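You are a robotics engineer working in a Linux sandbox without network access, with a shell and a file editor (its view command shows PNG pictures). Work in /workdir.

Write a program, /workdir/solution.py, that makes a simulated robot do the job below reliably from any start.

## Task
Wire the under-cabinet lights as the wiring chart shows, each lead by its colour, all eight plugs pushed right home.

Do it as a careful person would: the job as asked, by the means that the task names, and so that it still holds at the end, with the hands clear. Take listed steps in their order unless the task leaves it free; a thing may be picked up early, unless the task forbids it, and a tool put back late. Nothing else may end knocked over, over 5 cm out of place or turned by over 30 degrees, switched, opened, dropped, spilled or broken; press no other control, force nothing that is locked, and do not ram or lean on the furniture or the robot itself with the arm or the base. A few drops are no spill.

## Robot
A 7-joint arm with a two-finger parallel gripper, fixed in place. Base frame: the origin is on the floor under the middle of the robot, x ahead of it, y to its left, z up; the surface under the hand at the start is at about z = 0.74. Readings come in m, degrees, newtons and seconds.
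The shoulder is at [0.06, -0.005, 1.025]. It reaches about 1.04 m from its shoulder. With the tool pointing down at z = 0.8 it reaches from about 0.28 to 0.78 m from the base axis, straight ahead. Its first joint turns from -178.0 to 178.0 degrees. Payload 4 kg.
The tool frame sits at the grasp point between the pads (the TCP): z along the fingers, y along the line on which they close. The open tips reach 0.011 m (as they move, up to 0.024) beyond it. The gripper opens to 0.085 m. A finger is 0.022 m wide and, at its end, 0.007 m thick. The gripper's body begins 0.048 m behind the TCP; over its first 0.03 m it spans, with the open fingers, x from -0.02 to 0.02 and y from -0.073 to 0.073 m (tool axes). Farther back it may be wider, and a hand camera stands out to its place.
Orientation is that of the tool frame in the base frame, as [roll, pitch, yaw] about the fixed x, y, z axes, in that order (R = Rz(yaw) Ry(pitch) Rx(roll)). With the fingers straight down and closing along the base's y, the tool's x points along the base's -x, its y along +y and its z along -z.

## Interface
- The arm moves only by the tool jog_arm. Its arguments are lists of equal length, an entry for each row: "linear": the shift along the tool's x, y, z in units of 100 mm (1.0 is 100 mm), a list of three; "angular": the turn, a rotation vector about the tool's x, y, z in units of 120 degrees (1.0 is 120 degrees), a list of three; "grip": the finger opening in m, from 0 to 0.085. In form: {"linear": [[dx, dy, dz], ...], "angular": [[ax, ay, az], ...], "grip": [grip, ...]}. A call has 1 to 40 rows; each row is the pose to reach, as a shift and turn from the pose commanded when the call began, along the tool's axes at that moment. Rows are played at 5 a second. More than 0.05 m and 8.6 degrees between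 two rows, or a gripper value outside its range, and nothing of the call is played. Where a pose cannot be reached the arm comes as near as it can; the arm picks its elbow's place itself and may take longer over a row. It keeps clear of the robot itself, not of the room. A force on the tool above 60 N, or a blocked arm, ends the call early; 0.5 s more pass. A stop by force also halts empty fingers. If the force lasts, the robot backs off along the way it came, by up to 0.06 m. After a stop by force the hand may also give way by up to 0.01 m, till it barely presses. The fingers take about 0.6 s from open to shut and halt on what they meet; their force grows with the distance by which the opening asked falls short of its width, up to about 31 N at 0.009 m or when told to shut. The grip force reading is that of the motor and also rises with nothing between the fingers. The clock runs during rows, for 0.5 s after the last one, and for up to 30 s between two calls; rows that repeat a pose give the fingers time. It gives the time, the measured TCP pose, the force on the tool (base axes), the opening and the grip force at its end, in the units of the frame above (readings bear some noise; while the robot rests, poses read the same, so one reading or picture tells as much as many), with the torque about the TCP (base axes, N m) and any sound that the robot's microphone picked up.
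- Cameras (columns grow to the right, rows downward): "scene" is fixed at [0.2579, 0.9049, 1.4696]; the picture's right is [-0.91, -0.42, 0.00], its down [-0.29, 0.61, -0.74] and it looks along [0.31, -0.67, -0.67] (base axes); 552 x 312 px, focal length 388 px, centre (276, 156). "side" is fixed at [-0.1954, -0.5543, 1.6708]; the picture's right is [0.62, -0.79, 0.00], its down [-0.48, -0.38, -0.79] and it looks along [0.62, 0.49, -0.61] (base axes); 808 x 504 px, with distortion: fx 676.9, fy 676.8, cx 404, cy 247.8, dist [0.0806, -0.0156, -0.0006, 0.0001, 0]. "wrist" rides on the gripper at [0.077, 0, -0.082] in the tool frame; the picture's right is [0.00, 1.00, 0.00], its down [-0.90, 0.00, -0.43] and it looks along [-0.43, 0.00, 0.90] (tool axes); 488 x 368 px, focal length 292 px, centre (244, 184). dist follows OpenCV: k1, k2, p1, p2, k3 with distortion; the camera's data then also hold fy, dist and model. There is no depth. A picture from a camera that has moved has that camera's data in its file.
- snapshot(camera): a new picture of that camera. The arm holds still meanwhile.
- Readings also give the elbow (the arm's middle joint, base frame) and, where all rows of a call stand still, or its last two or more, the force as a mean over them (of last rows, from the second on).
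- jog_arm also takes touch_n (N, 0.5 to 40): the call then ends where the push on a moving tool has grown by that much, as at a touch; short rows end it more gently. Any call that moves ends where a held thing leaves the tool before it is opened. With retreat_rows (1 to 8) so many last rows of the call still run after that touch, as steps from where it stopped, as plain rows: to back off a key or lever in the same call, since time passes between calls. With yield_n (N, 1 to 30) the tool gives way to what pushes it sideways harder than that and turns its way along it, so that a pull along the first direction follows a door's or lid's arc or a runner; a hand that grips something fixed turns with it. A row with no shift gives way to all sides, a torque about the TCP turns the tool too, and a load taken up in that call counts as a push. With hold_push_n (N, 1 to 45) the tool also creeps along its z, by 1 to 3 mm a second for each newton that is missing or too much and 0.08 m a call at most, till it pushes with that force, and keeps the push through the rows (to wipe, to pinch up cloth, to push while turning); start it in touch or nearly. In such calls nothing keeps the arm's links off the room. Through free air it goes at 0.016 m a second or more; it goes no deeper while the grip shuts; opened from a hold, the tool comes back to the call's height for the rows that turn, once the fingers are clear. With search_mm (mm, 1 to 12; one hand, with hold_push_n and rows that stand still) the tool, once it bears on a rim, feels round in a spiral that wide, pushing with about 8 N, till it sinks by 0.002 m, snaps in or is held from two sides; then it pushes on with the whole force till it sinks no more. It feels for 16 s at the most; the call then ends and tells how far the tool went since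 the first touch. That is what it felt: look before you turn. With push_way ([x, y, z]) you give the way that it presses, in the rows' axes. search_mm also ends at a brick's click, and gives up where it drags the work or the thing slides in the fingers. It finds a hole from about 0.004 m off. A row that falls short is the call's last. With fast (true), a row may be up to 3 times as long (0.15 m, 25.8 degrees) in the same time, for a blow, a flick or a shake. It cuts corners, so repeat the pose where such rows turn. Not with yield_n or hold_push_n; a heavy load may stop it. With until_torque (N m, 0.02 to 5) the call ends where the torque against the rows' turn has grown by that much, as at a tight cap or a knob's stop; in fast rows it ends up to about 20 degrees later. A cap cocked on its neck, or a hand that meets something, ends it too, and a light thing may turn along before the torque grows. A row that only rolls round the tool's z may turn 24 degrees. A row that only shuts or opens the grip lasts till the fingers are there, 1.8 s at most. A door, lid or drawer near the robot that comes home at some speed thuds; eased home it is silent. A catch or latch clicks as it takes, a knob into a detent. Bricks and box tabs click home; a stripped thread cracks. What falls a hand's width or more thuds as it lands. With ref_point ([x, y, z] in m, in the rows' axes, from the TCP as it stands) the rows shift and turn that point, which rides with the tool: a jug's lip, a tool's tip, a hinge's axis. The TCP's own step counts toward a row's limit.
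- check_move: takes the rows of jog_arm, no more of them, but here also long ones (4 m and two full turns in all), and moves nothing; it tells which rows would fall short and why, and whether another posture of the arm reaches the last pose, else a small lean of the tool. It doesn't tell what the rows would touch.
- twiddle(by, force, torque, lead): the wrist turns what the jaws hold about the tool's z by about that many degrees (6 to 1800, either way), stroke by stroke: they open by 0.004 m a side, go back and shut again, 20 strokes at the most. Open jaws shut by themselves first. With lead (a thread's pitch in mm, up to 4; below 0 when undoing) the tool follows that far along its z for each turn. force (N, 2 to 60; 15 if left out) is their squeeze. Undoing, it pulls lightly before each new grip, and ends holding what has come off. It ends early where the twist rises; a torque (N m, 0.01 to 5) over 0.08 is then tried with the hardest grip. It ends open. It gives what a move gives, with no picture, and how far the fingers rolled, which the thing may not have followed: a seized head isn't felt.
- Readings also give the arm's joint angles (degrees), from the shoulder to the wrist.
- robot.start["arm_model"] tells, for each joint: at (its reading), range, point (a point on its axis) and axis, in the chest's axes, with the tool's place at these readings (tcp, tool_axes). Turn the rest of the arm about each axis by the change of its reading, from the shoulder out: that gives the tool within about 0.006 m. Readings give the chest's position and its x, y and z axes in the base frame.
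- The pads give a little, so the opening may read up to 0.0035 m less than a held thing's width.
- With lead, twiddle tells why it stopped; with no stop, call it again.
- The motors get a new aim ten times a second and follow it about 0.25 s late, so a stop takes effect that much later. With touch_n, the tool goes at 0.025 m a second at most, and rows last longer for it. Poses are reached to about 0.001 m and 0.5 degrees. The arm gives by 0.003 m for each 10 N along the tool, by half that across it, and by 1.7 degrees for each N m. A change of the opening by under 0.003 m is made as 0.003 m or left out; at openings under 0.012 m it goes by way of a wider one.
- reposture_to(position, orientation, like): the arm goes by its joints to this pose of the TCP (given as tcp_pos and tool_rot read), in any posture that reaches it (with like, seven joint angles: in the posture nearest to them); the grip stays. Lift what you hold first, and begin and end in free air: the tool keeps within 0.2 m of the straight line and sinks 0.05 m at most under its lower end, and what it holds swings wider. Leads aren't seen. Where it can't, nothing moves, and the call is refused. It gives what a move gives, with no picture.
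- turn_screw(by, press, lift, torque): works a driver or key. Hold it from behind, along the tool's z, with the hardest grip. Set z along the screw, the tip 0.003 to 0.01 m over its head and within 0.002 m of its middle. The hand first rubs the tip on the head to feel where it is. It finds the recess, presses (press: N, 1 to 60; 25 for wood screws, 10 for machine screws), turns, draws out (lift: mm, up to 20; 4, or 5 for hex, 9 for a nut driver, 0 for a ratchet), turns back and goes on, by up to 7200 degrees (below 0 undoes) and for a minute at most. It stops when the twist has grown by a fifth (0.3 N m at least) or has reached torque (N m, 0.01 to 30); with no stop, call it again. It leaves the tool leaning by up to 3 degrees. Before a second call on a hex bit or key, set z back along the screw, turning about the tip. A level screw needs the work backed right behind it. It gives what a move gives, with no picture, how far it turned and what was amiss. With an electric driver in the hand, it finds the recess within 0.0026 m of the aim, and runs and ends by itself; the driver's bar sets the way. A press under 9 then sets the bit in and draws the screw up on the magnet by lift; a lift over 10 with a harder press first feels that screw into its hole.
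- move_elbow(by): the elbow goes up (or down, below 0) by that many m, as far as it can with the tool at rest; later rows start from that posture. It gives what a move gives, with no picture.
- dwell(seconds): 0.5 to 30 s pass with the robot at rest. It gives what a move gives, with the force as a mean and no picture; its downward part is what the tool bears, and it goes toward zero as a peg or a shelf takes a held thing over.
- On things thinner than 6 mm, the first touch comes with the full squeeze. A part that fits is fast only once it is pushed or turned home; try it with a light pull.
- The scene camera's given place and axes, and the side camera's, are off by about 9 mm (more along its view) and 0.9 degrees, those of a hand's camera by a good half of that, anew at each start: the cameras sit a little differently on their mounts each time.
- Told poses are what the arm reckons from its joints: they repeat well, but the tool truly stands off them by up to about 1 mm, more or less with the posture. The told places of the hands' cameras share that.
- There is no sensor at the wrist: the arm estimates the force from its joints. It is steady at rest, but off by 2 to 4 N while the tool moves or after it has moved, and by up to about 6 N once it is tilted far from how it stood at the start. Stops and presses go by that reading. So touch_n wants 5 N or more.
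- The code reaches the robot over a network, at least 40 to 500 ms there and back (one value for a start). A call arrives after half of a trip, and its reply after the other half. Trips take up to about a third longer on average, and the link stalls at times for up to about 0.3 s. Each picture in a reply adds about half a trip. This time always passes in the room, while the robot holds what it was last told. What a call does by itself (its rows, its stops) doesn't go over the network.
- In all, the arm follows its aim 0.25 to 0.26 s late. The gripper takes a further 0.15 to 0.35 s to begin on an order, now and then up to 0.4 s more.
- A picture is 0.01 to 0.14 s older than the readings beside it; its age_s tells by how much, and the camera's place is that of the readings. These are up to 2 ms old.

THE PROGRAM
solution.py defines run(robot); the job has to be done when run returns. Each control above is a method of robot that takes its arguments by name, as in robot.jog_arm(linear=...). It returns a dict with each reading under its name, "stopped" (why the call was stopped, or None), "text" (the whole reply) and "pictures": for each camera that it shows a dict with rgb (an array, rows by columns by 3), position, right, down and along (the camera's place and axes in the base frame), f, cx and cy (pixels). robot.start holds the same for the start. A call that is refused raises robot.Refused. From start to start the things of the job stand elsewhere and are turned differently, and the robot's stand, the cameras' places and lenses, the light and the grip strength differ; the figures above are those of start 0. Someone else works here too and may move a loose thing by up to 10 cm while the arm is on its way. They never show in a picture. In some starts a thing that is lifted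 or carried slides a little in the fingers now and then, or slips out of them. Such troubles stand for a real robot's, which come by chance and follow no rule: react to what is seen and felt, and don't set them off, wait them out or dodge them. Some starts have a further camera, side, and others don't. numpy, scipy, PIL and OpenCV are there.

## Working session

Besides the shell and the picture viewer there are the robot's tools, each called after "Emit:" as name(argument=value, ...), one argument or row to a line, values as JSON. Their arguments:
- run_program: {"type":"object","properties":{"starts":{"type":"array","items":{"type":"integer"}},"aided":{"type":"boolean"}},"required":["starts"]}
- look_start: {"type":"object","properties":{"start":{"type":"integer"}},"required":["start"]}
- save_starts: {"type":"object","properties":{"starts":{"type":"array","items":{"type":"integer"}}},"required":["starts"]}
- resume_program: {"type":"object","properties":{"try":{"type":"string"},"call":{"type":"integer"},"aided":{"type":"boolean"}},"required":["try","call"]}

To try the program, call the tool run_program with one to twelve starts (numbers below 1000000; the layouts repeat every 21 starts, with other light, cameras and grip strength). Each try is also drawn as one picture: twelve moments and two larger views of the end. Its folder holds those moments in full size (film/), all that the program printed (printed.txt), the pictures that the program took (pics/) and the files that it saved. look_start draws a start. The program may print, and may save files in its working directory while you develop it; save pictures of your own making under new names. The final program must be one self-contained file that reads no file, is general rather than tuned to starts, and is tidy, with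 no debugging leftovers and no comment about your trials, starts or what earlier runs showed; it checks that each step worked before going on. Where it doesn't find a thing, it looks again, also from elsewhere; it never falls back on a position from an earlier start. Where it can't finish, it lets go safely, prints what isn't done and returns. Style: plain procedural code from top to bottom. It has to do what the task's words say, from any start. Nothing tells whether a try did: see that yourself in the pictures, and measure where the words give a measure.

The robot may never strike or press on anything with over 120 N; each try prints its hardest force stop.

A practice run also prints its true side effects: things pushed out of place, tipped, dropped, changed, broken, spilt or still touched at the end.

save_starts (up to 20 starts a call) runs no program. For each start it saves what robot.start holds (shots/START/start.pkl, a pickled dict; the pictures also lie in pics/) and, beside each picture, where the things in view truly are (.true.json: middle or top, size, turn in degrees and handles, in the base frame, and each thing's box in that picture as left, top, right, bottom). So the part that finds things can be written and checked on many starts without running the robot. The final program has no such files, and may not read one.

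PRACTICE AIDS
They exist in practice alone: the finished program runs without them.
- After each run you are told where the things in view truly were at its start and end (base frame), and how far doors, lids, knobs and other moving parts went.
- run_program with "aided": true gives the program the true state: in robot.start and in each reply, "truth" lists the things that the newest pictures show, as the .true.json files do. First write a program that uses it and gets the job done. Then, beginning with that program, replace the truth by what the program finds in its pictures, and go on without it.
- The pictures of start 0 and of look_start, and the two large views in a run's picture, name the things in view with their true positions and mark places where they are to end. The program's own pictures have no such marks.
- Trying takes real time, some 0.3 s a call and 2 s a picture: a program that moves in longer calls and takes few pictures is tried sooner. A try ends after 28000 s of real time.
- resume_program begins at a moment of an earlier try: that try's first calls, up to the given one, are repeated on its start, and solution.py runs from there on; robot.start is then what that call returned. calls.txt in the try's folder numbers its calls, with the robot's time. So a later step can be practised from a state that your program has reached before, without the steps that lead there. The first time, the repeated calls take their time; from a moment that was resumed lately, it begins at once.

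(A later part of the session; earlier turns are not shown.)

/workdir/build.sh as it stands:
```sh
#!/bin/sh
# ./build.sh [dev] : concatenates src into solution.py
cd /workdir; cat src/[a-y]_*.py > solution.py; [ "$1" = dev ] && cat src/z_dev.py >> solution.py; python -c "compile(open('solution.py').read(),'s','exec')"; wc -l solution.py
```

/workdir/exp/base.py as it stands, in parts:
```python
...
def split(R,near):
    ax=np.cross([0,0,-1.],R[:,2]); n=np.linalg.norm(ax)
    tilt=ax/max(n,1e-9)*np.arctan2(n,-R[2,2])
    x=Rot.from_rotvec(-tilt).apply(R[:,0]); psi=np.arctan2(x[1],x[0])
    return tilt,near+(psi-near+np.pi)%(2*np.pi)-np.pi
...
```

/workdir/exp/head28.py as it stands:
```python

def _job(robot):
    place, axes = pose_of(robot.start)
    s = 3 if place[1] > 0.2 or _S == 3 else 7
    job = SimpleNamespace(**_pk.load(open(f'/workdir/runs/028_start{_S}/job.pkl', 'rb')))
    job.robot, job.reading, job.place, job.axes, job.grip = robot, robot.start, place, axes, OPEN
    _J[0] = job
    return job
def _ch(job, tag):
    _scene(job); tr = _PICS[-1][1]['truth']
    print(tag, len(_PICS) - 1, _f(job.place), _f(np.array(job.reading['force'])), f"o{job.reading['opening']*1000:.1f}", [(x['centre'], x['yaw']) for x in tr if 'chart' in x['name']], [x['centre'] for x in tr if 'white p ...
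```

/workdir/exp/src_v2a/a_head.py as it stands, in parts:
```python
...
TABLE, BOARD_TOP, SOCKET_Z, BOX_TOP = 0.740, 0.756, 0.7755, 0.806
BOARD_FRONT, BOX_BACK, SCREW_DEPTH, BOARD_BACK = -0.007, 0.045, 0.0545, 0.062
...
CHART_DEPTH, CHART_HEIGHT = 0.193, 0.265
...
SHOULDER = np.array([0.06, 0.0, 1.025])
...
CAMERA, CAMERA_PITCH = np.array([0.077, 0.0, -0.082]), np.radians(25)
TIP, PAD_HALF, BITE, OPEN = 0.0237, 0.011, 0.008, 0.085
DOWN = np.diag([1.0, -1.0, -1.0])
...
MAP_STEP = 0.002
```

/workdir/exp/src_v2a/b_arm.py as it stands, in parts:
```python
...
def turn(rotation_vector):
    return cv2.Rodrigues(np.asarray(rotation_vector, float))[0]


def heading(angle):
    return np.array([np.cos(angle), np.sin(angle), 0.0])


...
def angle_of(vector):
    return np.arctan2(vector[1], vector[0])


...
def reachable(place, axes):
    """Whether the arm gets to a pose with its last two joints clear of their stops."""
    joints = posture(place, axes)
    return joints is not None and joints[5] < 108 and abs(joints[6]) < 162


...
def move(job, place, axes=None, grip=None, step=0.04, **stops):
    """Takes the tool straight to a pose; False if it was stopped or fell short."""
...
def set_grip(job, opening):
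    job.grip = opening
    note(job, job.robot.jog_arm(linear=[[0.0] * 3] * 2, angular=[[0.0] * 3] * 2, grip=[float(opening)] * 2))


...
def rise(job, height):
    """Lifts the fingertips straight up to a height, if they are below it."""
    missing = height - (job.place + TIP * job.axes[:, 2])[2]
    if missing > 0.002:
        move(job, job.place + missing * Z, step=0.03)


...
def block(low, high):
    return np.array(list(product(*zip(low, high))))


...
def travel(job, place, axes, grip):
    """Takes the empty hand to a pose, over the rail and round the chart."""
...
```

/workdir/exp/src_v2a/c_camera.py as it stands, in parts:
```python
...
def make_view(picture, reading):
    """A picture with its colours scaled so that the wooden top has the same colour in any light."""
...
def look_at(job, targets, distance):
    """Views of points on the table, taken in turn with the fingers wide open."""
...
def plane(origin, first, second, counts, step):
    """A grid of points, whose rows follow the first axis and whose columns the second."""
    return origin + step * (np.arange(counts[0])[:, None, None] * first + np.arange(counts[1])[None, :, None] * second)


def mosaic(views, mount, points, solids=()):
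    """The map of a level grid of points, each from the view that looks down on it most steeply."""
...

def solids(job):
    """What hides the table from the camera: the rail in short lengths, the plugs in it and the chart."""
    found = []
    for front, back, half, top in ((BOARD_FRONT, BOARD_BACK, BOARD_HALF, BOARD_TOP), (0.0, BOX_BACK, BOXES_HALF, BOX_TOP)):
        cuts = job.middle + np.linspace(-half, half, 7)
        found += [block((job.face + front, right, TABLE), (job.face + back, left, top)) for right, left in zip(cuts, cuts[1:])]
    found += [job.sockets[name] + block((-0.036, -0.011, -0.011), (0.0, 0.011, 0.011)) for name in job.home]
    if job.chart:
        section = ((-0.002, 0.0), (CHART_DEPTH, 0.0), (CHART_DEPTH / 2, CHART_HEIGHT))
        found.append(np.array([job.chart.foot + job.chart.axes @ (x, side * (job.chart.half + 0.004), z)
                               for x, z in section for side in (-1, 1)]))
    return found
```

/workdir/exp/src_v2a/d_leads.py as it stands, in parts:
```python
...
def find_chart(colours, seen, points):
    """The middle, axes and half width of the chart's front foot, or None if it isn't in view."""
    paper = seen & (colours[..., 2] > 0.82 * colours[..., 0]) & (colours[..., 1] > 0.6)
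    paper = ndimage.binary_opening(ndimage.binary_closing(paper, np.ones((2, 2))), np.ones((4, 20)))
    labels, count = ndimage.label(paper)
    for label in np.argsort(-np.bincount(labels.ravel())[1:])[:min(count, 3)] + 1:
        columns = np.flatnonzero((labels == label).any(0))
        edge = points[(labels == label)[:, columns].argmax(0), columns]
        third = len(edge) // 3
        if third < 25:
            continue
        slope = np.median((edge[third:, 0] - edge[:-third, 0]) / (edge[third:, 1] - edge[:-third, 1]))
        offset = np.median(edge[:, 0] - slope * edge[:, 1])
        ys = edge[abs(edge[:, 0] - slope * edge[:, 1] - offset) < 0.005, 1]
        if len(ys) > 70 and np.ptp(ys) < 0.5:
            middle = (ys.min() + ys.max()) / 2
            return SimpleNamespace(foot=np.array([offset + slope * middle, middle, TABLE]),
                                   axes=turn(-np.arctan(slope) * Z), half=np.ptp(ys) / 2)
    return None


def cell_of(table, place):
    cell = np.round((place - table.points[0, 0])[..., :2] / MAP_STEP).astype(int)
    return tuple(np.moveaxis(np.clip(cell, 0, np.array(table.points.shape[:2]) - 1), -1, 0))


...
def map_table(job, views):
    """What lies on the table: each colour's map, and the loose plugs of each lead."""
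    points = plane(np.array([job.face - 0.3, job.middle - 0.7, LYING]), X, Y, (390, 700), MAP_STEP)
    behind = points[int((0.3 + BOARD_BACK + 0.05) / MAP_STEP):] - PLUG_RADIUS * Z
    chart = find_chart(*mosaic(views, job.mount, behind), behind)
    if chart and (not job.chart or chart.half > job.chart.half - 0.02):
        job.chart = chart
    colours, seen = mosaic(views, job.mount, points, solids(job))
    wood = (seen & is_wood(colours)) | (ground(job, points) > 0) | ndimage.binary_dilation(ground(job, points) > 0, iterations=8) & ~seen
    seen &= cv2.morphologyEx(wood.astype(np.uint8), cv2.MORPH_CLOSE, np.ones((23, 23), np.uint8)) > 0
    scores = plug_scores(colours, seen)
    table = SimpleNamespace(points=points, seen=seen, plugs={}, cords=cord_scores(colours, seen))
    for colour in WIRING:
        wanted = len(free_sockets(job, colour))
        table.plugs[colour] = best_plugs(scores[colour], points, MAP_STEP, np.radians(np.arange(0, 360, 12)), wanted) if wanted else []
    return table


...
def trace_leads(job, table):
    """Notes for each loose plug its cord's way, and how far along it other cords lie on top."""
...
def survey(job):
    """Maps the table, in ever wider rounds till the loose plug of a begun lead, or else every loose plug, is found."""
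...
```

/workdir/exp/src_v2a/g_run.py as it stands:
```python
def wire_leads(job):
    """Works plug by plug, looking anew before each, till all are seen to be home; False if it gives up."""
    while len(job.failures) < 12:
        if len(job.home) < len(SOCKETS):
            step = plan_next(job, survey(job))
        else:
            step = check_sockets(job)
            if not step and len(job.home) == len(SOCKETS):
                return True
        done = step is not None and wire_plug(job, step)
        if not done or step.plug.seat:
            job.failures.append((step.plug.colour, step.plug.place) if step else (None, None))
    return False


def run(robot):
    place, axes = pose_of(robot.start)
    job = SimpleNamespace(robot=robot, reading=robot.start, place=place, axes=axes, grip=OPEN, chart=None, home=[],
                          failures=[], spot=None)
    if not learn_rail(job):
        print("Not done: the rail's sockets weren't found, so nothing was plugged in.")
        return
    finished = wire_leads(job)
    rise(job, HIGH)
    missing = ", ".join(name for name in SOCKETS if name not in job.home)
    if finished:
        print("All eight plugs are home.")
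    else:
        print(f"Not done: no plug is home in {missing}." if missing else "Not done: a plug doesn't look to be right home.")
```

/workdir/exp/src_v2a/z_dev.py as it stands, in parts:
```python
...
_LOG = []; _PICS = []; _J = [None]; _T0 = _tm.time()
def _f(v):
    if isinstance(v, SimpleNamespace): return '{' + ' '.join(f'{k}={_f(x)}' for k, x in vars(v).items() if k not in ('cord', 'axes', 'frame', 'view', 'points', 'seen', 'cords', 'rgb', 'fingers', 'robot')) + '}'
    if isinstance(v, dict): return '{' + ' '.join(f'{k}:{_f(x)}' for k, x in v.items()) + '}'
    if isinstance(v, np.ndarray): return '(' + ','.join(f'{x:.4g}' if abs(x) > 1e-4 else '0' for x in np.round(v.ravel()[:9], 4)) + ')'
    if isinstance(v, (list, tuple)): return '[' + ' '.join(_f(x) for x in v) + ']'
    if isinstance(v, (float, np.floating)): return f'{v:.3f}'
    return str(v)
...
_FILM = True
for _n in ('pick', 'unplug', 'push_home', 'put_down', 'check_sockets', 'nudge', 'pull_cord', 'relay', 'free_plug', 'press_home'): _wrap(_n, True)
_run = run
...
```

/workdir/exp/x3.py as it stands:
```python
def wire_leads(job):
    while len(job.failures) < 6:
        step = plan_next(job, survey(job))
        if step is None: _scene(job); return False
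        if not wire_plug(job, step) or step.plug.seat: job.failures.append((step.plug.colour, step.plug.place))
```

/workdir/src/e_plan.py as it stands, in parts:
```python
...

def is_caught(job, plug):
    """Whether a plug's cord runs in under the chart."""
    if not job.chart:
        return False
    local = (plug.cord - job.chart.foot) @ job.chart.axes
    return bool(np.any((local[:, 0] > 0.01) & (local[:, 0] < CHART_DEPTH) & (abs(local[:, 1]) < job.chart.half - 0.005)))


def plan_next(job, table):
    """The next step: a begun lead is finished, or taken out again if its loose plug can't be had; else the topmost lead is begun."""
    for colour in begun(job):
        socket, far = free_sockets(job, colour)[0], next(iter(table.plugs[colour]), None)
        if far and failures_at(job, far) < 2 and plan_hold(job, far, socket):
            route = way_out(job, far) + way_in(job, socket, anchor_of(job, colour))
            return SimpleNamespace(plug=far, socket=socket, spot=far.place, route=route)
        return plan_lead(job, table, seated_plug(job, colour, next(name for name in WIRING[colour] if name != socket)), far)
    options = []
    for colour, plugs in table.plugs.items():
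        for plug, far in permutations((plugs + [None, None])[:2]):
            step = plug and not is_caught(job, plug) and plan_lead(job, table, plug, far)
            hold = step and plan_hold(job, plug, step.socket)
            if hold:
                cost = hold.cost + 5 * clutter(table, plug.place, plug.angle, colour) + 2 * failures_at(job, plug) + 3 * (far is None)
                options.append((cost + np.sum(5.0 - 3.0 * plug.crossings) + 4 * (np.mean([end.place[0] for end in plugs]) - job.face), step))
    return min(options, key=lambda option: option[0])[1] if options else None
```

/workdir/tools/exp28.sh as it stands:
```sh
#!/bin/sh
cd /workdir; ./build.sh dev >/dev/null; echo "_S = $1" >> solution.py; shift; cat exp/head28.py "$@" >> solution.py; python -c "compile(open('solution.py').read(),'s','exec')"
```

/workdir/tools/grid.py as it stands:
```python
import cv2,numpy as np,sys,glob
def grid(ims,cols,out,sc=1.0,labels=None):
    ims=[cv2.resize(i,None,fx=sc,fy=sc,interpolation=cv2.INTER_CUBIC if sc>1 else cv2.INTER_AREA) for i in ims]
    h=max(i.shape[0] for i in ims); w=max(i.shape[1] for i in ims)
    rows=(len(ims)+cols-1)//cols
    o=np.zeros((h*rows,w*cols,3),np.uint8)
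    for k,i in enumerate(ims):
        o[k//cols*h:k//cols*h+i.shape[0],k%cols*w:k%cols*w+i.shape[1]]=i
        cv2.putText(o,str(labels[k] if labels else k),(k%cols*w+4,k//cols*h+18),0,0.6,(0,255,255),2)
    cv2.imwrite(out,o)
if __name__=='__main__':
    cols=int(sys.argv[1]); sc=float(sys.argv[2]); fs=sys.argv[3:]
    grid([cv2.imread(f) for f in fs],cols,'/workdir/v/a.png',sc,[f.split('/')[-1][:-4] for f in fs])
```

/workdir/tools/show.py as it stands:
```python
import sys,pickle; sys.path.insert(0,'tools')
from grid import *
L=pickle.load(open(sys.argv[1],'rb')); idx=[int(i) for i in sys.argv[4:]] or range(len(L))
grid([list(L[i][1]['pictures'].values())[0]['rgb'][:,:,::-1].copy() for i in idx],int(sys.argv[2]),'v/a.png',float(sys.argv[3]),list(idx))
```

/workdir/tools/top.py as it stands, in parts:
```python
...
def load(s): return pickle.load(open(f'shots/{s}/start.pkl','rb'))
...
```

View /workdir/v/a.png

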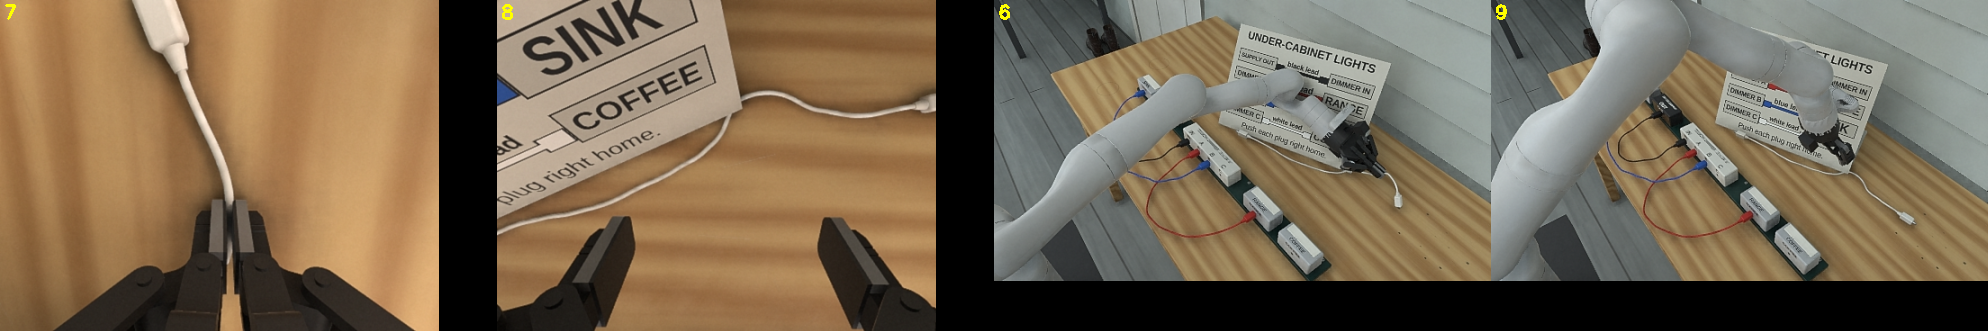

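```bash
cd /workdir; git mv 2>/dev/null; mv src/g_run.py src/h_run.py
cat > src/g_chart.py <<'E'

# ---------------------------------------------------------------- a cord caught under the chart

def leaning_pose(point, axes, least=0):
    """The pose with the fingertips at a point and the wrist leaning towards the shoulder as far as the reach asks for."""
    hinge = np.cross(SHOULDER - point, axes[:, 2])
    for lean in np.radians(np.arange(least, 60)):
        leaning = turn(lean * hinge / np.linalg.norm(hinge)) @ axes
        if reachable(point - TIP * leaning[:, 2], leaning):
            break
    return point - TIP * leaning[:, 2], leaning


def chart_pose(chart, point, side, tilt=0.0, least=0):
    """A pose at a point given in the chart's axes, with the camera to one side and the wrist tilted to the other."""
    axes = chart.axes @ turn(side * tilt * X) @ turn(side * np.pi / 2 * Z) @ DOWN
    return leaning_pose(chart.foot + chart.axes @ point, axes, least)


def holds_cord(job):
    return job.reading["opening"] > 0.0015


def pinch(job, place, axes):
    """Comes down on a cord till the fingertips touch the table, and shuts them on it."""
    travel(job, place - 0.08 * axes[:, 2], axes, 0.028)
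    for press in (0.001, 0.003):
        move(job, place - 0.015 * axes[:, 2], axes, 0.028, step=0.02)
        move(job, place - 0.003 * Z, axes, step=0.003, touch_n=6)
        move(job, job.place - press * Z)
        set_grip(job, 0.0)
        if holds_cord(job):
            return True
        set_grip(job, 0.028)
    return False


def draw_cord(job, plug, home):
    """Pinches a caught cord beside the chart and tilts the hand, so that the knuckle holds the chart and the tips draw the cord out."""
    cord = (plug.cord - job.chart.foot) @ job.chart.axes
    side = np.sign(cord[under_chart(job, plug), 1].mean())
    back, edge = cord[np.argmin(abs(side * cord[:, 1] - home.half - 0.02)), 0], home.half
    if pinch(job, *chart_pose(job.chart, (back, side * (edge + 0.02), 0.001), side)):
        for tilt in np.radians(np.arange(10, 71, 10)):
            point = (back * (1 - tilt / np.radians(70)), side * (edge + 0.015 + 0.65 * KNUCKLE * np.sin(tilt)),
                     0.005 + 0.8 * KNUCKLE * (1 - np.cos(tilt)))
            move(job, *chart_pose(home, point, side, tilt), step=0.004)
            if not holds_cord(job) or np.linalg.norm(job.reading["force"]) > 20:
                break
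        for point in ((0.0, side * (edge + 0.08), 0.02), (-0.06, side * (edge + 0.06), 0.008)):
            move(job, *chart_pose(home, point, side), step=0.01)
    set_grip(job, 0.028)
    rise(job, BOX_TOP)


def stand_back(job):
    """Takes the hand back from the chart and up over its top."""
    for shift, height in ((0.05, job.place[2]), (0.05, TABLE + CHART_HEIGHT + 0.05)):
        move(job, *leaning_pose(np.array([job.place[0] - shift, job.place[1], height]), job.axes))


def push_chart_back(job, home):
    """Pushes the chart back to where it stood, one end at a time; False if it isn't seen there afterwards."""
    stand_back(job)
    for shift in (0.0, 0.0, 0.05, -0.05, 0.1):
        if not map_chart(job, look_at(job, [job.chart.foot - shift * X], 0.5)):
            continue
        touches = {side: np.array([0.024, side * 0.13, 0.085]) for side in (1, -1)}
        gaps = {side: home.foot - job.chart.foot + (home.axes - job.chart.axes) @ touches[side] for side in touches}
        side = max(gaps, key=lambda side: gaps[side][0])
        if gaps[side][0] < 0.012:
            return True
        travel(job, *chart_pose(job.chart, touches[side] - 0.04 * X, -side, least=30), 0.0)
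        move(job, *chart_pose(home, touches[side], -side, least=30), step=0.005, touch_n=15)
        stand_back(job)
    return False
E
python - <<'E'
p='src/a_head.py'; s=open(p).read()
s=s.replace("TIP, PAD_HALF, BITE, OPEN = 0.0237, 0.011, 0.008, 0.085","TIP, PAD_HALF, BITE, OPEN, KNUCKLE = 0.0237, 0.011, 0.008, 0.085, 0.11")
open(p,'w').write(s)
p='src/d_leads.py'; s=open(p).read()
old=s[s.index("        third = len(edge) // 3"):s.index("def cell_of")]
new='''        depths = edge @ np.array([heading(angle) for angle in np.radians(np.arange(-45, 45, 0.5))]).T
        in_line = abs(depths - np.percentile(depths, 20, axis=0)) < 0.004
        foot = edge[in_line[:, in_line.sum(0).argmax()]]
        if len(foot) > 70 and np.ptp(foot[:, 1]) < 0.5:
            slope, offset = np.polyfit(foot[:, 1], foot[:, 0], 1)
            middle = (foot[0, 1] + foot[-1, 1]) / 2
            return SimpleNamespace(foot=np.array([offset + slope * middle, middle, TABLE]),
                                   axes=turn(-np.arctan(slope) * Z), half=np.linalg.norm(foot[-1] - foot[0]) / 2)
    return None


def map_chart(job, views):
    """Notes where the chart stands, unless the views show less of it than was seen before; tells whether they did."""
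    points = plane(np.array([job.face + BOARD_BACK, job.middle - 0.7, TABLE]), X, Y, (210, 700), MAP_STEP)
    chart = find_chart(*mosaic(views, job.mount, points, rail_solids(job)), points)
    whole = chart is not None and (not job.chart or chart.half > job.chart.half - 0.02)
    job.chart = chart if whole else job.chart
    return whole


'''
s=s.replace(old,new)
old=s[s.index("    behind = points[int("):s.index("    colours, seen = mosaic(views, job.mount, points, solids(job))\n    wood")]
s=s.replace(old,"    map_chart(job, views)\n")
open(p,'w').write(s)
p='src/c_camera.py'; s=open(p).read()
s=s.replace('''def solids(job):
    """What hides the table from the camera: the rail in short lengths, the plugs in it and the chart."""
''','''def rail_solids(job):
    """The rail in short lengths, and the plugs in it."""
''')
s=s.replace('''    found += [job.sockets[name] + block((-0.036, -0.011, -0.011), (0.0, 0.011, 0.011)) for name in job.home]
    if job.chart:''','''    return found + [job.sockets[name] + block((-0.036, -0.011, -0.011), (0.0, 0.011, 0.011)) for name in job.home]


def solids(job):
    """What hides the table from the camera: the rail and the chart."""
    found = rail_solids(job)
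    if job.chart:''')
open(p,'w').write(s)
p='src/e_plan.py'; s=open(p).read()
old=s[s.index("def is_caught"):s.index("def plan_next")]
s=s.replace(old,'''def under_chart(job, plug):
    """Which points of a plug's cord lie in under the chart."""
    if not job.chart:
        return np.zeros(len(plug.cord), bool)
    local = (plug.cord - job.chart.foot) @ job.chart.axes
    return (local[:, 0] > 0.0) & (local[:, 0] < CHART_DEPTH) & (abs(local[:, 1]) < job.chart.half + 0.002)


''').replace("not is_caught(job, plug) and","not under_chart(job, plug).any() and")
open(p,'w').write(s)
p='src/h_run.py'; s=open(p).read()
s=s.replace('''            step = plan_next(job, survey(job))
''','''            table = survey(job)
            step = plan_next(job, table)
            caught = [plugs[0] for plugs in table.plugs.values() if plugs and under_chart(job, plugs[0]).any()]
            if caught and not step:
                job.chart_home = job.chart_home or job.chart
                draw_cord(job, caught[0], job.chart_home)
                push_chart_back(job, job.chart_home)
''').replace("chart=None, home=[],","chart=None, chart_home=None, home=[],")
open(p,'w').write(s)
p='src/z_dev.py'; s=open(p).read()
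s=s.replace("for _n in ('pick', 'unplug', 'push_home', 'put_down', 'check_sockets', 'nudge', 'pull_cord', 'relay', 'free_plug', 'press_home')","""_mc0 = map_chart
def map_chart(job, views):
    r = _mc0(job, views); c = job.chart
    if len(views) == 1 and c and job.chart_home: _LOG.append(f'< chart {r} {_f(c)} yaw {np.degrees(angle_of(c.axes[:, 0])):.1f}')
    return r
for _n in ('pick', 'unplug', 'push_home', 'put_down', 'check_sockets', 'pinch', 'draw_cord', 'push_chart_back')""")
open(p,'w').write(s)
E
cat > tools/t10.py <<'E'
import sys; sys.path.insert(0,'tools')
from lib import *
# first surveys of the logged runs: chart fit and how near the cords come to it
for r in sys.argv[1:]:
    job=SimpleNamespace(**pickle.load(open(f'{r}/job.pkl','rb'))); old=job.chart; job.chart=None; job.home=[]
    log=open(f'{r}/log.txt').read().split('< survey')[0].split('< measure_rail')[-1]
    idx=[int(l.split()[-1]) for l in log.split('\n') if ' pic ' in l and l.startswith('  #')]
    L=pickle.load(open(f'{r}/log.pkl','rb')); V=[make_view(L[i][1]['pictures']['wrist'],L[i][0]) for i in idx]
    for n in sorted({3,6,len(V)}): T=map_table(job,V[:n])
    trace_leads(job,T); c=job.chart; out=[]
    for col,P in T.plugs.items():
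        if P and len(P[0].cord):
            l=(P[0].cord-c.foot)@c.axes; d=np.maximum(-l[:,0],abs(l[:,1])-c.half).min()
            if d<0.04: out.append(f'{col} {d*1000:.0f} {under_chart(job,P[0]).any()}')
    print(r[5:],int(r.split('start')[1])%21,len(V),[len(P) for P in T.plugs.values()],c.foot[:2].round(3).tolist(),round(c.half,3),round(np.degrees(angle_of(c.axes[:,0])),1),'old',old.foot[:2].round(3).tolist(),round(old.half,3),out)
E
python tools/t10.py runs/019_* runs/020_* runs/028_*
```

```text
019_start1 1 6 [2, 2, 2, 2] [0.749, 0.295] 0.21 3.9 old [0.75, 0.294] 0.211 ['white 35 False']
019_start13 13 6 [2, 2, 2, 2] [0.76, 0.304] 0.211 0.0 old [0.76, 0.304] 0.211 ['red 22 False']
020_start42 0 6 [2, 2, 2, 2] [0.798, 0.11] 0.211 0.9 old [0.799, 0.11] 0.211 ['blue 29 False', 'white 34 False']
020_start44 2 6 [2, 2, 2, 2] [0.737, 0.247] 0.205 0.0 old [0.737, 0.249] 0.205 ['white 22 False']
020_start46 4 6 [2, 2, 2, 2] [0.752, 0.312] 0.21 -1.7 old [0.752, 0.312] 0.21 []
020_start47 5 6 [2, 2, 2, 2] [0.759, 0.115] 0.205 1.4 old [0.759, 0.115] 0.205 ['white 35 False']
020_start48 6 6 [2, 2, 2, 2] [0.754, 0.27] 0.205 -1.4 old [0.754, 0.27] 0.205 []
020_start50 8 6 [2, 2, 2, 2] [0.752, 0.347] 0.21 4.0 old [0.752, 0.345] 0.21 []
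020_start51 9 6 [2, 2, 2, 2] [0.749, 0.2] 0.21 1.0 old [0.75, 0.2] 0.212 ['white 30 False']
020_start53 11 6 [2, 2, 2, 2] [0.755, 0.154] 0.209 -2.5 old [0.755, 0.154] 0.209 []
028_start3 3 6 [2, 2, 2, 2] [0.808, 0.109] 0.21 -4.5 old [0.809, 0.11] 0.21 ['blue 21 False', 'white -20 True']
028_start7 7 6 [2, 2, 2, 2] [0.738, 0.373] 0.211 0.4 old [0.737, 0.373] 0.211 ['blue 6 False', 'white -21 True']
```

```bash
cd /workdir; cat > exp/x6.py <<'E'
_dc, _pb = draw_cord, push_chart_back
def draw_cord(job, plug, home): _dc(job, plug, home); _ch(job, 'drawn')
def push_chart_back(job, home): r = _pb(job, home); _ch(job, f'pushed {r}'); return r
def _run(robot):
    job = _job(robot); job.chart_home = None
    print(wire_leads(job)); _ch(job, 'end')
E
tools/exp28.sh 3 exp/x6.py
```

```text
(no output)
```

Emit:
resume_program(
  try="028_start3",
  call=212,
  aided=true,
)

```text
start 3: the program ran to its end; ended at 567 s after 148 calls; force stops 0; side effects: none; picture: runs/032_start3/film.png
truly, at the start (base frame, m): black lead middle [0.739, 0.285, 0.743]; black plug middle [0.785, 0.472, 0.747], turned -116.0 degrees; black plug middle [0.693, 0.097, 0.747], turned 139.0 degrees; red lead middle [0.615, 0.131, 0.743]; red plug middle [0.617, 0.384, 0.747], turned -120.0 degrees; red plug middle [0.613, -0.121, 0.747], turned -126.0 degrees; blue lead middle [0.78, 0.195, 0.744]; blue plug middle [0.844, 0.479, 0.747], turned -98.0 degrees; blue plug middle [0.716, -0.086, 0.747], turned -145.0 degrees; white lead middle [0.765, 0.032, 0.745]; white plug middle [0.69, 0.283, 0.747], turned -87.0 degrees; white plug middle [0.817, -0.221, 0.747], turned -72.0 degrees
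truly, at the end (base frame, m): black lead middle [0.407, 0.308, 0.757]; black plug middle [0.505, 0.375, 0.775], turned 169.0 degrees; black plug middle [0.504, 0.228, 0.775], turned -12.0 degrees; red lead middle [0.384, 0.06, 0.754]; red plug middle [0.505, 0.176, 0.774], turned 54.0 degrees; red plug middle [0.503, -0.075, 0.774], turned -90.0 degrees; blue lead middle [0.383, 0.312, 0.755]; blue plug middle [0.504, 0.505, 0.774], turned -90.0 degrees; blue plug middle [0.504, 0.124, 0.774], turned -10.0 degrees; white lead middle [0.463, -0.08, 0.767]; white plug middle [0.504, 0.072, 0.774], turned -71.0 degrees; white plug middle [0.505, -0.205, 0.774], turned -90.0 degrees; wiring chart middle [0.771, -0.208, 0.905], turned -161.0 degrees
drawn 6 (0.7279,-0.1564,0.8308) (0.9,-0.7,-1.6) o28.0 [([0.805, 0.123, 0.873], -72.0)] [[0.653, 0.187, 0.747], [0.757, -0.264, 0.751]]
pushed False 12 (0.7087,0.2271,1.075) (0.3,0,-1.2) o0.0 [([0.902, 0.137, 0.873], -86.0)] [[0.653, 0.184, 0.747], [0.784, -0.249, 0.75]]
True
end 35 (0.4747,-0.14,0.8897) (-0.7,0.3,-0.9) o85.3 [([0.771, -0.208, 0.905], -161.0)] [[0.504, 0.072, 0.774], [0.505, -0.205, 0.774]]
[None, 'white'] real 276s
```

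```bash
cd /workdir; sed -n '/> draw_cord/,/< plan_next/p' runs/032_start3/log.txt | cut -c1-190 | head -70; python tools/show.py runs/032_start3/log.pkl 4 0.75 6 7 8 9 11 12 16 17
```

```text
> draw_cord {place=(0.7074,0.2921,0.7475) angle=1.885 tilt=0.000 seat=None colour=white crossings=()} {foot=(0.8086,0.1101,0.74) half=0.211}
> pinch (0.8118,-0.121,0.7644) (-0.0761,-0.9851,0.1544,-0.997,0.0731,-0.0249,0.0132,-0.1559,-0.9877)
  #13 t364/19 (0.6342,0.4902,0.9927) F(-0.1,-0.3,0.6) o85.3 J(48,55,1,33,18,75,-50) 
  #14 t367/21 (0.6687,-0.1195,0.8453) F(-1,-0.3,-0.5) o28.5 J(-5,46,12,75,-12,50,-75) 
  #15 t369/22 (0.799,-0.1193,0.8448) F(1.6,-0.7,0.8) o28.5 J(-6,67,13,30,-13,74,-81) 
  #16 t370/23 (0.8104,-0.1201,0.7789) F(1,-0.4,0.6) o28.5 J(-6,73,13,29,-13,69,-81) 
  #17 t372/24 (0.8112,-0.1208,0.7666) F(0.1,-1.3,1.2) o28.5 J(-7,74,13,28,-13,70,-81) stopped in row 6: the force on the tool changed by as much as was asked; the commanded pose now lies on 
  #18 t373/25 (0.8113,-0.1208,0.7666) F(0.3,-1.3,2) o28.5 J(-7,74,13,28,-13,69,-81) 
  #19 t374/27 (0.8108,-0.1209,0.7651) F(0.5,-1.3,0.4) o2.7 J(-7,74,13,28,-14,69,-81) 
< pinch True
  #20 t376/30 (0.808,-0.1249,0.7702) F(0.7,-1.6,0.3) o2.7 J(-2,75,18,27,-9,71,-86) 
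  #21 t377/32 (0.8045,-0.1305,0.7732) F(1.4,-0.1,0.5) o2.7 J(2,76,23,27,-4,72,-90) 
  #22 t378/35 (0.8011,-0.141,0.7778) F(3.3,-0.4,2.4) o2.7 J(6,78,29,26,1,73,-94) 
  #23 t379/38 (0.7978,-0.1458,0.7848) F(2.4,-1.7,3.6) o2.7 J(11,79,34,29,6,72,-98) 
  #24 t380/41 (0.7932,-0.1505,0.792) F(1.4,-1.1,5.4) o2.7 J(15,82,39,30,11,72,-101) 
  #25 t382/44 (0.7886,-0.1557,0.8024) F(2.2,-1.2,5.3) o2.7 J(16,86,44,27,15,76,-105) 
  #26 t383/48 (0.7876,-0.1586,0.8129) F(0.5,-0.1,-0.4) o2.7 J(19,90,48,26,20,78,-106) the wrist leant on something, up to 42 N | stops so far: 1 | stopped in row 3: the arm was blocked (hand
  #27 t386/54 (0.7842,-0.1785,0.7838) F(0.2,0,-0.6) o2.7 J(-12,73,12,27,-13,74,-77) stops so far: 1
  #28 t388/59 (0.7286,-0.1557,0.7727) F(0.9,0.1,-1.2) o2.7 J(-10,68,12,42,-12,71,-76) stops so far: 1
  #29 t389/62 (0.7287,-0.1556,0.7719) F(1.1,0.2,-1.2) o28.0 J(-9,68,12,41,-12,72,-76) stops so far: 1
  #30 t390/65 (0.7279,-0.1564,0.8308) F(0.9,-0.7,-1.6) o28.0 J(-9,64,13,38,-11,78,-77) stops so far: 1
< draw_cord None
  scene pic 6 tcp (0.7279,-0.1564,0.8308) 
> push_chart_back {foot=(0.8086,0.1101,0.74) half=0.211}
  #32 t391/66 (0.6779,-0.1553,0.8541) F(1.1,-0.3,-1.3) o28.0 J(-9,54,13,56,-11,71,-74) stops so far: 1
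  #33 t393/67 (0.6281,-0.1562,1.079) F(1.9,1.1,-0.1) o28.0 J(-10,42,14,40,-9,99,-75) stops so far: 1
  #34 t395/68 (0.6284,-0.1564,1.078) F(2,1.4,0.4) o85.3 J(-10,42,14,40,-9,99,-74) stops so far: 1
  #35 t399/71 (0.7736,0.1106,1.133) F(-0.3,0.1,-2) o85.3 J(11,43,1,31,4,81,-10) stops so far: 1
  #36 pic 7
< chart False {foot=(0.8086,0.1101,0.74) half=0.211} yaw -4.3
  #37 t400/72 (0.7735,0.1101,1.133) F(-0.5,0.1,-1.8) o85.3 J(11,43,1,31,4,81,-10) stops so far: 1
  #38 pic 8
< chart False {foot=(0.8086,0.1101,0.74) half=0.211} yaw -4.3
  #39 t402/73 (0.7234,0.1103,1.133) F(0.9,-0.2,-0.4) o85.3 J(12,33,1,50,5,72,-12) stops so far: 1
  #40 pic 9
< chart False {foot=(0.8086,0.1101,0.74) half=0.211} yaw -4.3
  #41 t403/75 (0.7696,0.1025,1.124) F(-0.4,0.6,-1.3) o85.3 J(11,34,1,54,5,60,-12) stops so far: 1
  #42 pic 10
< chart False {foot=(0.8086,0.1101,0.74) half=0.211} yaw -4.3
  #43 t405/76 (0.6727,0.1101,1.133) F(-0.3,0.1,-0.3) o85.3 J(13,25,0,63,5,67,-14) stops so far: 1
  #44 pic 11
< chart True {foot=(0.7153,0.0891,0.74) half=0.209} yaw 18.2
  #45 t408/79 (0.6489,0.2028,0.8452) F(0.9,0.6,-1.6) o0.0 J(23,39,6,101,-20,11,-72) stops so far: 1
  #46 t416/92 (0.8305,0.2344,0.8455) F(-2,0.2,0.1) o0.0 J(25,60,20,55,-26,39,-97) stops so far: 1
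  #47 t418/93 (0.7708,0.2313,0.8665) F(-0.3,0.7,-0.5) o0.0 J(28,51,19,71,-26,31,-94) stops so far: 1
  #48 t419/94 (0.7087,0.2271,1.075) F(0.3,0,-1.2) o0.0 J(34,33,27,66,-19,54,-102) stops so far: 1
< push_chart_back False
  scene pic 12 tcp (0.7087,0.2271,1.075) 
  #50 t420/95 (0.6657,0.2269,1.075) F(-1.2,1.1,-1.6) o85.3 J(39,27,28,76,-16,50,-104) stops so far: 1
  #51 t423/96 (0.364,0.5102,0.993) F(0.5,0,-1.9) o85.3 J(72,35,1,73,25,66,-80) stops so far: 1
  #52 pic 13
  #53 t427/98 (0.3971,0.1649,0.9953) F(0.2,0.6,-0.2) o85.3 J(40,4,4,116,17,49,-45) stops so far: 1
  #54 pic 14
  #55 t433/102 (0.3946,-0.2278,0.9948) F(1.1,-0.3,0.1) o85.3 J(-46,9,1,110,-20,53,57) stops so far: 1
  #56 pic 15
  #57 t436/104 (0.6339,-0.1903,0.9927) F(0.3,0.5,-1.4) o85.3 J(-24,28,-1,86,-13,45,31) stops so far: 1
  #58 pic 16
  #59 t440/106 (0.6341,0.1499,0.9931) F(0.2,-0.8,-1.5) o85.3 J(19,26,1,89,11,42,-25) stops so far: 1
  #60 pic 17
  #61 t444/108 (0.634,0.4898,0.993) F(-0.7,-0.5,-2) o85.3 J(48,55,3,33,16,75,-49) stops so far: 1
  #62 pic 18
< survey {plugs={black:[] red:[] blue:[] white:[{place=(0.6514,0.1861,0.7475) angle=1.885 tilt=0.000 seat=None colour=white crossings=()} {place=(0.7854,-0.2519,0.7475) angle=4.608 tilt=0.00
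< plan_next {plug={place=(0.6514,0.1861,0.7475) angle=1.885 tilt=0.000 seat=None colour=white crossings=()} socket=C spot=(0.4094,-0.3408,0.7475) route=[[(0.6514,0.1861,0.86) 1.885] [(0.7969
```

View /workdir/v/a.png

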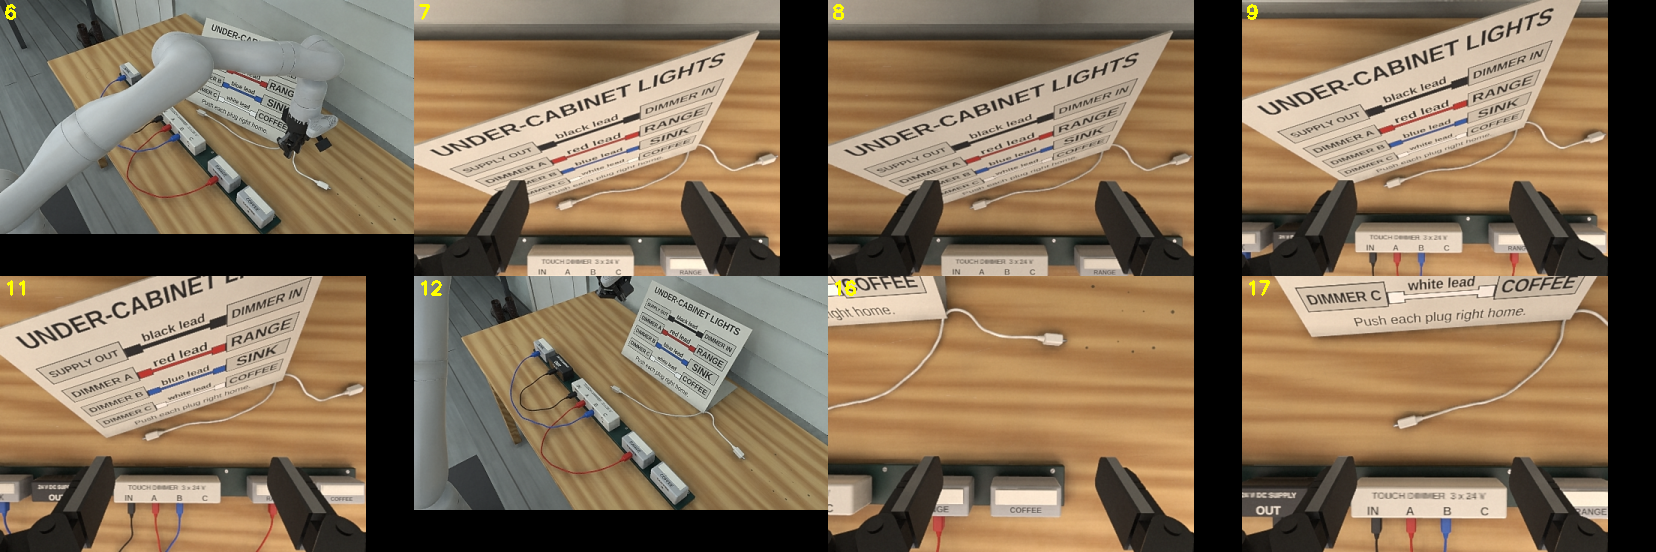

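```bash
cd /workdir
python - <<'E'
p='src/g_chart.py'; s=open(p).read()
s=s[:s.index("def draw_cord")]+'''def draw_cord(job, plug, home):
    """Pinches a caught cord beside the chart and tilts the hand, so that the knuckle holds the chart and the tips draw the cord out."""
    cord = (plug.cord - job.chart.foot) @ job.chart.axes
    side, edge = np.sign(cord[caught_points(job, plug), 1].mean()), home.half
    back = cord[np.argmin(abs(side * cord[:, 1] - edge - 0.02)), 0]
    if pinch(job, *chart_pose(job.chart, (back, side * (edge + 0.02), 0.001), side)):
        for share in np.linspace(0, 1, 7)[1:]:
            tilt = share * np.radians(60)
            point = (back - share * (back + 0.015), side * (edge + 0.015 + 0.8 * KNUCKLE * np.sin(tilt)),
                     0.005 + 0.8 * KNUCKLE * (1 - np.cos(tilt)))
            if not (move(job, *chart_pose(home, point, side, tilt), step=0.004) and holds_cord(job)
                    and np.linalg.norm(job.reading["force"]) < 15):
                break
        for point in ((-0.015, side * (edge + 0.09), 0.02), (-0.09, side * (edge + 0.06), 0.008)):
            move(job, *chart_pose(home, point, side), step=0.01)
    set_grip(job, 0.028)
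    rise(job, BOX_TOP + 0.02)


def look_at_chart(job):
    """Takes the hand back from the chart and over its top, and notes where it stands; False if it isn't seen whole."""
    for height in (job.place[2] - TIP, TABLE + CHART_HEIGHT + 0.05):
        move(job, *leaning_pose(np.array([job.place[0] - 0.05, job.place[1], height]), job.axes))
    views = []
    for shift in (0.13, 0.2, 0.05):
        views += look_at(job, [job.chart.foot - shift * X], 0.5)
        if map_chart(job, views):
            return True
    return False


def push_chart_back(job, home):
    """Pushes the chart back to where it stood, by the end of its face or the edge that is farthest out of place."""
    faces = [(np.array([0.018, side * (home.half - 0.035), 0.085]), X, -side) for side in (1, -1)]
    edges = [(np.array([0.05, side * (home.half + 0.022), 0.03]), -side * Y, side) for side in (1, -1)]
    for _ in range(5):
        if not look_at_chart(job):
            return
        middles = [chart.foot + CHART_DEPTH / 2 * chart.axes[:, 0] for chart in (job.chart, home)]
        gap = (middles[1] - middles[0]) @ home.axes
        if gap[0] > 0.015:
            point, way, side = max(faces, key=lambda face: ((home.axes - job.chart.axes) @ face[0])[0])
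        elif abs(gap[1]) > 0.022:
            point, way, side = max(edges, key=lambda edge: edge[1] @ gap)
        else:
            return
        travel(job, *chart_pose(job.chart, point - 0.035 * way, side, least=30), 0.0)
        move(job, *chart_pose(home, point, side, least=30), step=0.005, touch_n=15)
        move(job, job.place - 0.03 * home.axes @ way)
    look_at_chart(job)
'''
open(p,'w').write(s)
p='src/e_plan.py'; s=open(p).read()
old=s[s.index("def under_chart"):s.index("def plan_next")]
s=s.replace(old,'''def caught_points(job, plug):
    """Which points of a plug's cord lie under the chart or, if the cord was caught before, are still at one of its corners."""
    if not job.chart:
        return np.zeros(len(plug.cord), bool)
    depth, across, _ = ((plug.cord - job.chart.foot) @ job.chart.axes).T
    outside = abs(across) - job.chart.half
    return (depth > 0) & (depth < CHART_DEPTH) & (outside < 0) | (np.hypot(depth, outside) < 0.015) & (plug.colour in job.caught)


''').replace("under_chart(","caught_points(")
open(p,'w').write(s)
p='src/h_run.py'; s=open(p).read()
s=s.replace("under_chart(","caught_points(").replace("                job.chart_home = job","                job.caught.add(caught[0].colour)\n                job.chart_home = job").replace("chart_home=None,","chart_home=None, caught=set(),")
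open(p,'w').write(s)
E
sed -i 's/job.chart_home = None/job.chart_home = None; job.caught = set()/' exp/x6.py; sed -i 's/under_chart/caught_points/; s/job.chart=None;/job.chart=None; job.caught=set();/' tools/t10.py; tools/exp28.sh 3 exp/x6.py
```

```text
(no output)
```

Emit:
resume_program(
  try="028_start3",
  call=212,
  aided=true,
)

```text
start 3: the program ran to its end; ended at 674 s after 189 calls; force stops 0; side effects: none; picture: runs/033_start3/film.png
truly, at the start (base frame, m): black lead middle [0.739, 0.285, 0.743]; black plug middle [0.785, 0.472, 0.747], turned -116.0 degrees; black plug middle [0.693, 0.097, 0.747], turned 139.0 degrees; red lead middle [0.615, 0.131, 0.743]; red plug middle [0.617, 0.384, 0.747], turned -120.0 degrees; red plug middle [0.613, -0.121, 0.747], turned -126.0 degrees; blue lead middle [0.78, 0.195, 0.744]; blue plug middle [0.844, 0.479, 0.747], turned -98.0 degrees; blue plug middle [0.716, -0.086, 0.747], turned -145.0 degrees; white lead middle [0.765, 0.032, 0.745]; white plug middle [0.69, 0.283, 0.747], turned -87.0 degrees; white plug middle [0.817, -0.221, 0.747], turned -72.0 degrees
truly, at the end (base frame, m): black lead middle [0.407, 0.308, 0.757]; black plug middle [0.505, 0.375, 0.775], turned 169.0 degrees; black plug middle [0.504, 0.228, 0.775], turned -12.0 degrees; red lead middle [0.384, 0.061, 0.754]; red plug middle [0.505, 0.176, 0.774], turned 92.0 degrees; red plug middle [0.503, -0.075, 0.774], turned -90.0 degrees; blue lead middle [0.383, 0.312, 0.755]; blue plug middle [0.504, 0.505, 0.774], turned -90.0 degrees; blue plug middle [0.504, 0.124, 0.774], turned -11.0 degrees; white lead middle [0.388, -0.055, 0.759]; white plug middle [0.505, -0.205, 0.774],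 turned 107.0 degrees; white plug middle [0.505, 0.072, 0.774], turned 90.0 degrees
drawn 6 (0.6975,-0.1527,0.8499) (0.5,0.2,-1.5) o28.0 [([0.791, 0.11, 0.873], -77.0)] [[0.662, 0.202, 0.747], [0.726, -0.275, 0.75]]
pushed None 13 (0.6236,0.1253,1.134) (0.2,0.8,0.1) o85.3 [([0.882, 0.118, 0.873], -95.0)] [[0.662, 0.203, 0.747], [0.751, -0.247, 0.749]]
drawn 20 (0.6977,-0.1536,0.8494) (0.9,0.1,0.6) o28.5 [([0.825, 0.111, 0.873], -78.0)] [[0.662, 0.174, 0.747], [0.765, -0.272, 0.747]]
pushed None 23 (0.5677,0.0904,1.133) (0.7,-0.6,-1.4) o85.3 [([0.893, 0.118, 0.873], -90.0)] [[0.662, 0.174, 0.747], [0.765, -0.272, 0.747]]
True
end 42 (0.4758,-0.1404,0.8882) (-0.5,-1.4,-0.7) o85.3 [] [[0.505, -0.205, 0.774], [0.505, 0.072, 0.774]]
[None, None] real 291s
```

```bash
cd /workdir; grep -v "^  #.* pic\|scene pic" runs/033_start3/log.txt | grep "chart\|stopped\|leant\|pinch\|^chart" | cut -c1-200; python tools/show.py runs/033_start3/log.pkl 4 0.75 6 7 13 17 20 21 23 27; tools/exp28.sh 7 exp/x6.py
```

```text
> pinch (0.8118,-0.121,0.7644) (-0.0765,-0.985,0.1544,-0.997,0.0735,-0.0249,0.0131,-0.1559,-0.9877)
  #17 t374/20 (0.8113,-0.1208,0.7666) F(0,-0.1,-0.4) o28.5 J(-7,74,12,28,-12,69,-82) stopped in row 7: the force on the tool changed by as much as was asked; the commanded pose now lies on the row's l
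< pinch True
> push_chart_back {foot=(0.8085,0.1101,0.74) half=0.211}
< chart True {foot=(0.7,0.0781,0.74) half=0.205} yaw 13.1
< chart True {foot=(0.7899,0.1271,0.74) half=0.214} yaw -4.5
< chart True {foot=(0.7886,0.1251,0.74) half=0.214} yaw -4.4
< chart True {foot=(0.7889,0.1251,0.74) half=0.214} yaw -4.4
< chart True {foot=(0.789,0.1251,0.74) half=0.214} yaw -4.4
< chart True {foot=(0.7888,0.1251,0.74) half=0.214} yaw -4.4
< push_chart_back None
> pinch (0.7767,-0.1051,0.7647) (-0.0777,-0.9964,0.0345,-0.997,0.0776,-0.0051,0.0024,-0.0348,-0.9994)
< pinch True
> push_chart_back {foot=(0.8085,0.1101,0.74) half=0.211}
< chart True {foot=(0.7328,0.0901,0.74) half=0.212} yaw 12.1
< chart True {foot=(0.801,0.1181,0.74) half=0.214} yaw -0.3
< push_chart_back None
< chart False {foot=(0.8003,0.1171,0.74) half=0.205} yaw -0.4
chart {foot=(0.8003,0.1171,0.74) half=0.205} failures [[None None] [None None]]
```

View /workdir/v/a.png

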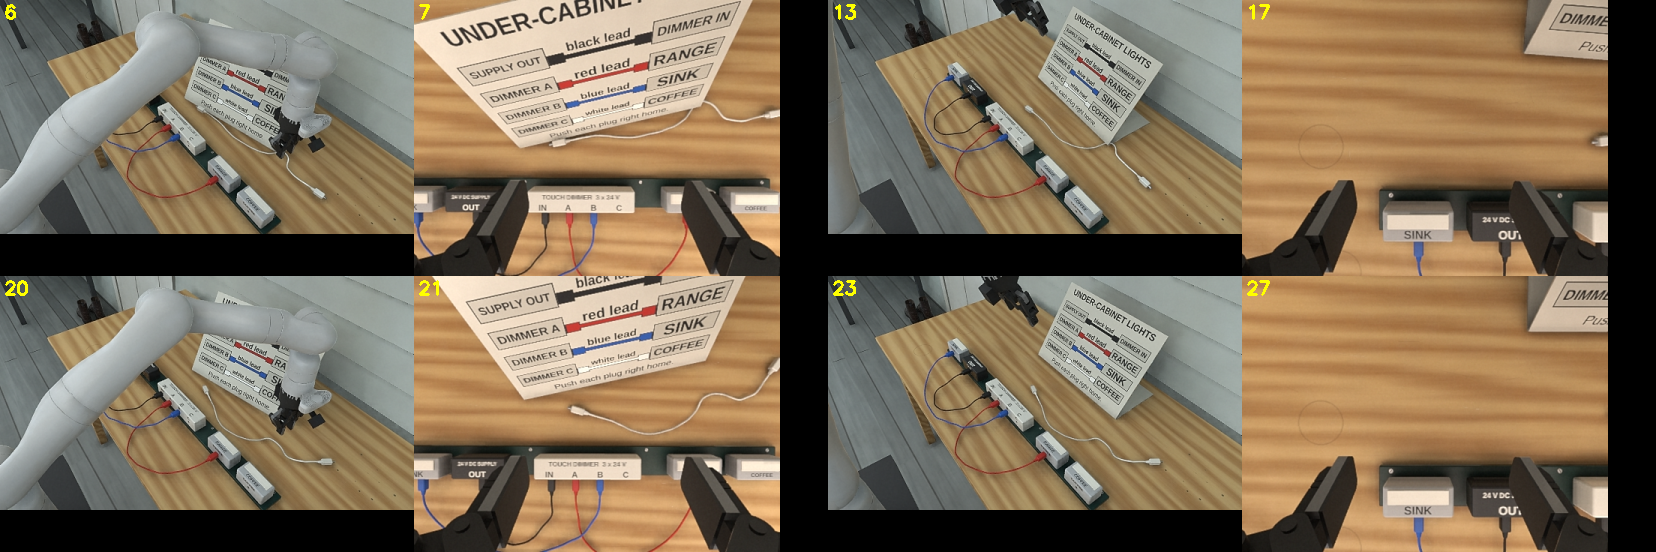

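Emit:
resume_program(
  try="028_start7",
  call=218,
  aided=true,
)

```text
start 7: the program ran to its end; ended at 706 s after 198 calls; force stops 1, the hardest at 60 N; side effects: none; picture: runs/034_start7/film.png
truly, at the start (base frame, m): black lead middle [0.609, 0.365, 0.743]; black plug middle [0.635, 0.556, 0.747], turned -103.0 degrees; black plug middle [0.583, 0.174, 0.747], turned -128.0 degrees; red lead middle [0.61, 0.155, 0.743]; red plug middle [0.631, 0.407, 0.747], turned -145.0 degrees; red plug middle [0.589, -0.097, 0.747], turned 140.0 degrees; blue lead middle [0.679, 0.373, 0.743]; blue plug middle [0.75, 0.657, 0.747], turned 98.0 degrees; blue plug middle [0.587, 0.097, 0.748], turned -116.0 degrees; white lead middle [0.736, 0.219, 0.745]; white plug middle [0.679, 0.472, 0.748], turned -82.0 degrees; white plug middle [0.781, -0.035, 0.747], turned 162.0 degrees
truly, at the end (base frame, m): black lead middle [0.357, 0.459, 0.756]; black plug middle [0.455, 0.525, 0.774], turned -176.0 degrees; black plug middle [0.454, 0.378, 0.773], turned -175.0 degrees; red lead middle [0.335, 0.211, 0.755]; red plug middle [0.455, 0.326, 0.774], turned 5.0 degrees; red plug middle [0.455, 0.075, 0.774], turned -90.0 degrees; blue lead middle [0.334, 0.47, 0.751]; blue plug middle [0.454, 0.274, 0.773], turned -2.0 degrees; blue plug middle [0.454, 0.655, 0.773], turned -114.0 degrees; white lead middle [0.333, 0.084, 0.758]; white plug middle [0.454, -0.055, 0.773], turned -1.0 degrees; white plug middle [0.455, 0.222, 0.774], turned 49.0 degrees
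drawn 6 (0.6485,0.1015,0.8499) (1,-0.3,-1.1) o28.3 [([0.722, 0.366, 0.873], -72.0)] [[0.607, 0.385, 0.747], [0.729, -0.087, 0.747]]
pushed None 13 (0.5508,0.3846,1.134) (1.5,-1.9,-0.3) o85.1 [([0.811, 0.386, 0.873], -90.0)] [[0.605, 0.385, 0.747], [0.739, -0.065, 0.747]]
drawn 20 (0.6483,0.1015,0.8486) (1.2,-1.3,0.2) o27.9 [([0.734, 0.374, 0.873], -68.0)] [[0.607, 0.361, 0.747], [0.734, -0.096, 0.747]]
pushed None 24 (0.566,0.3895,1.133) (-0.1,-1.7,-1.4) o85.1 [([0.851, 0.358, 0.873], -87.0)] [[0.607, 0.361, 0.747], [0.734, -0.096, 0.747]]
True
end 43 (0.4555,0.0107,0.8946) (2.2,-0.7,1) o85.1 [] [[0.454, -0.055, 0.773], [0.455, 0.222, 0.774]]
[None, None] real 602s
```

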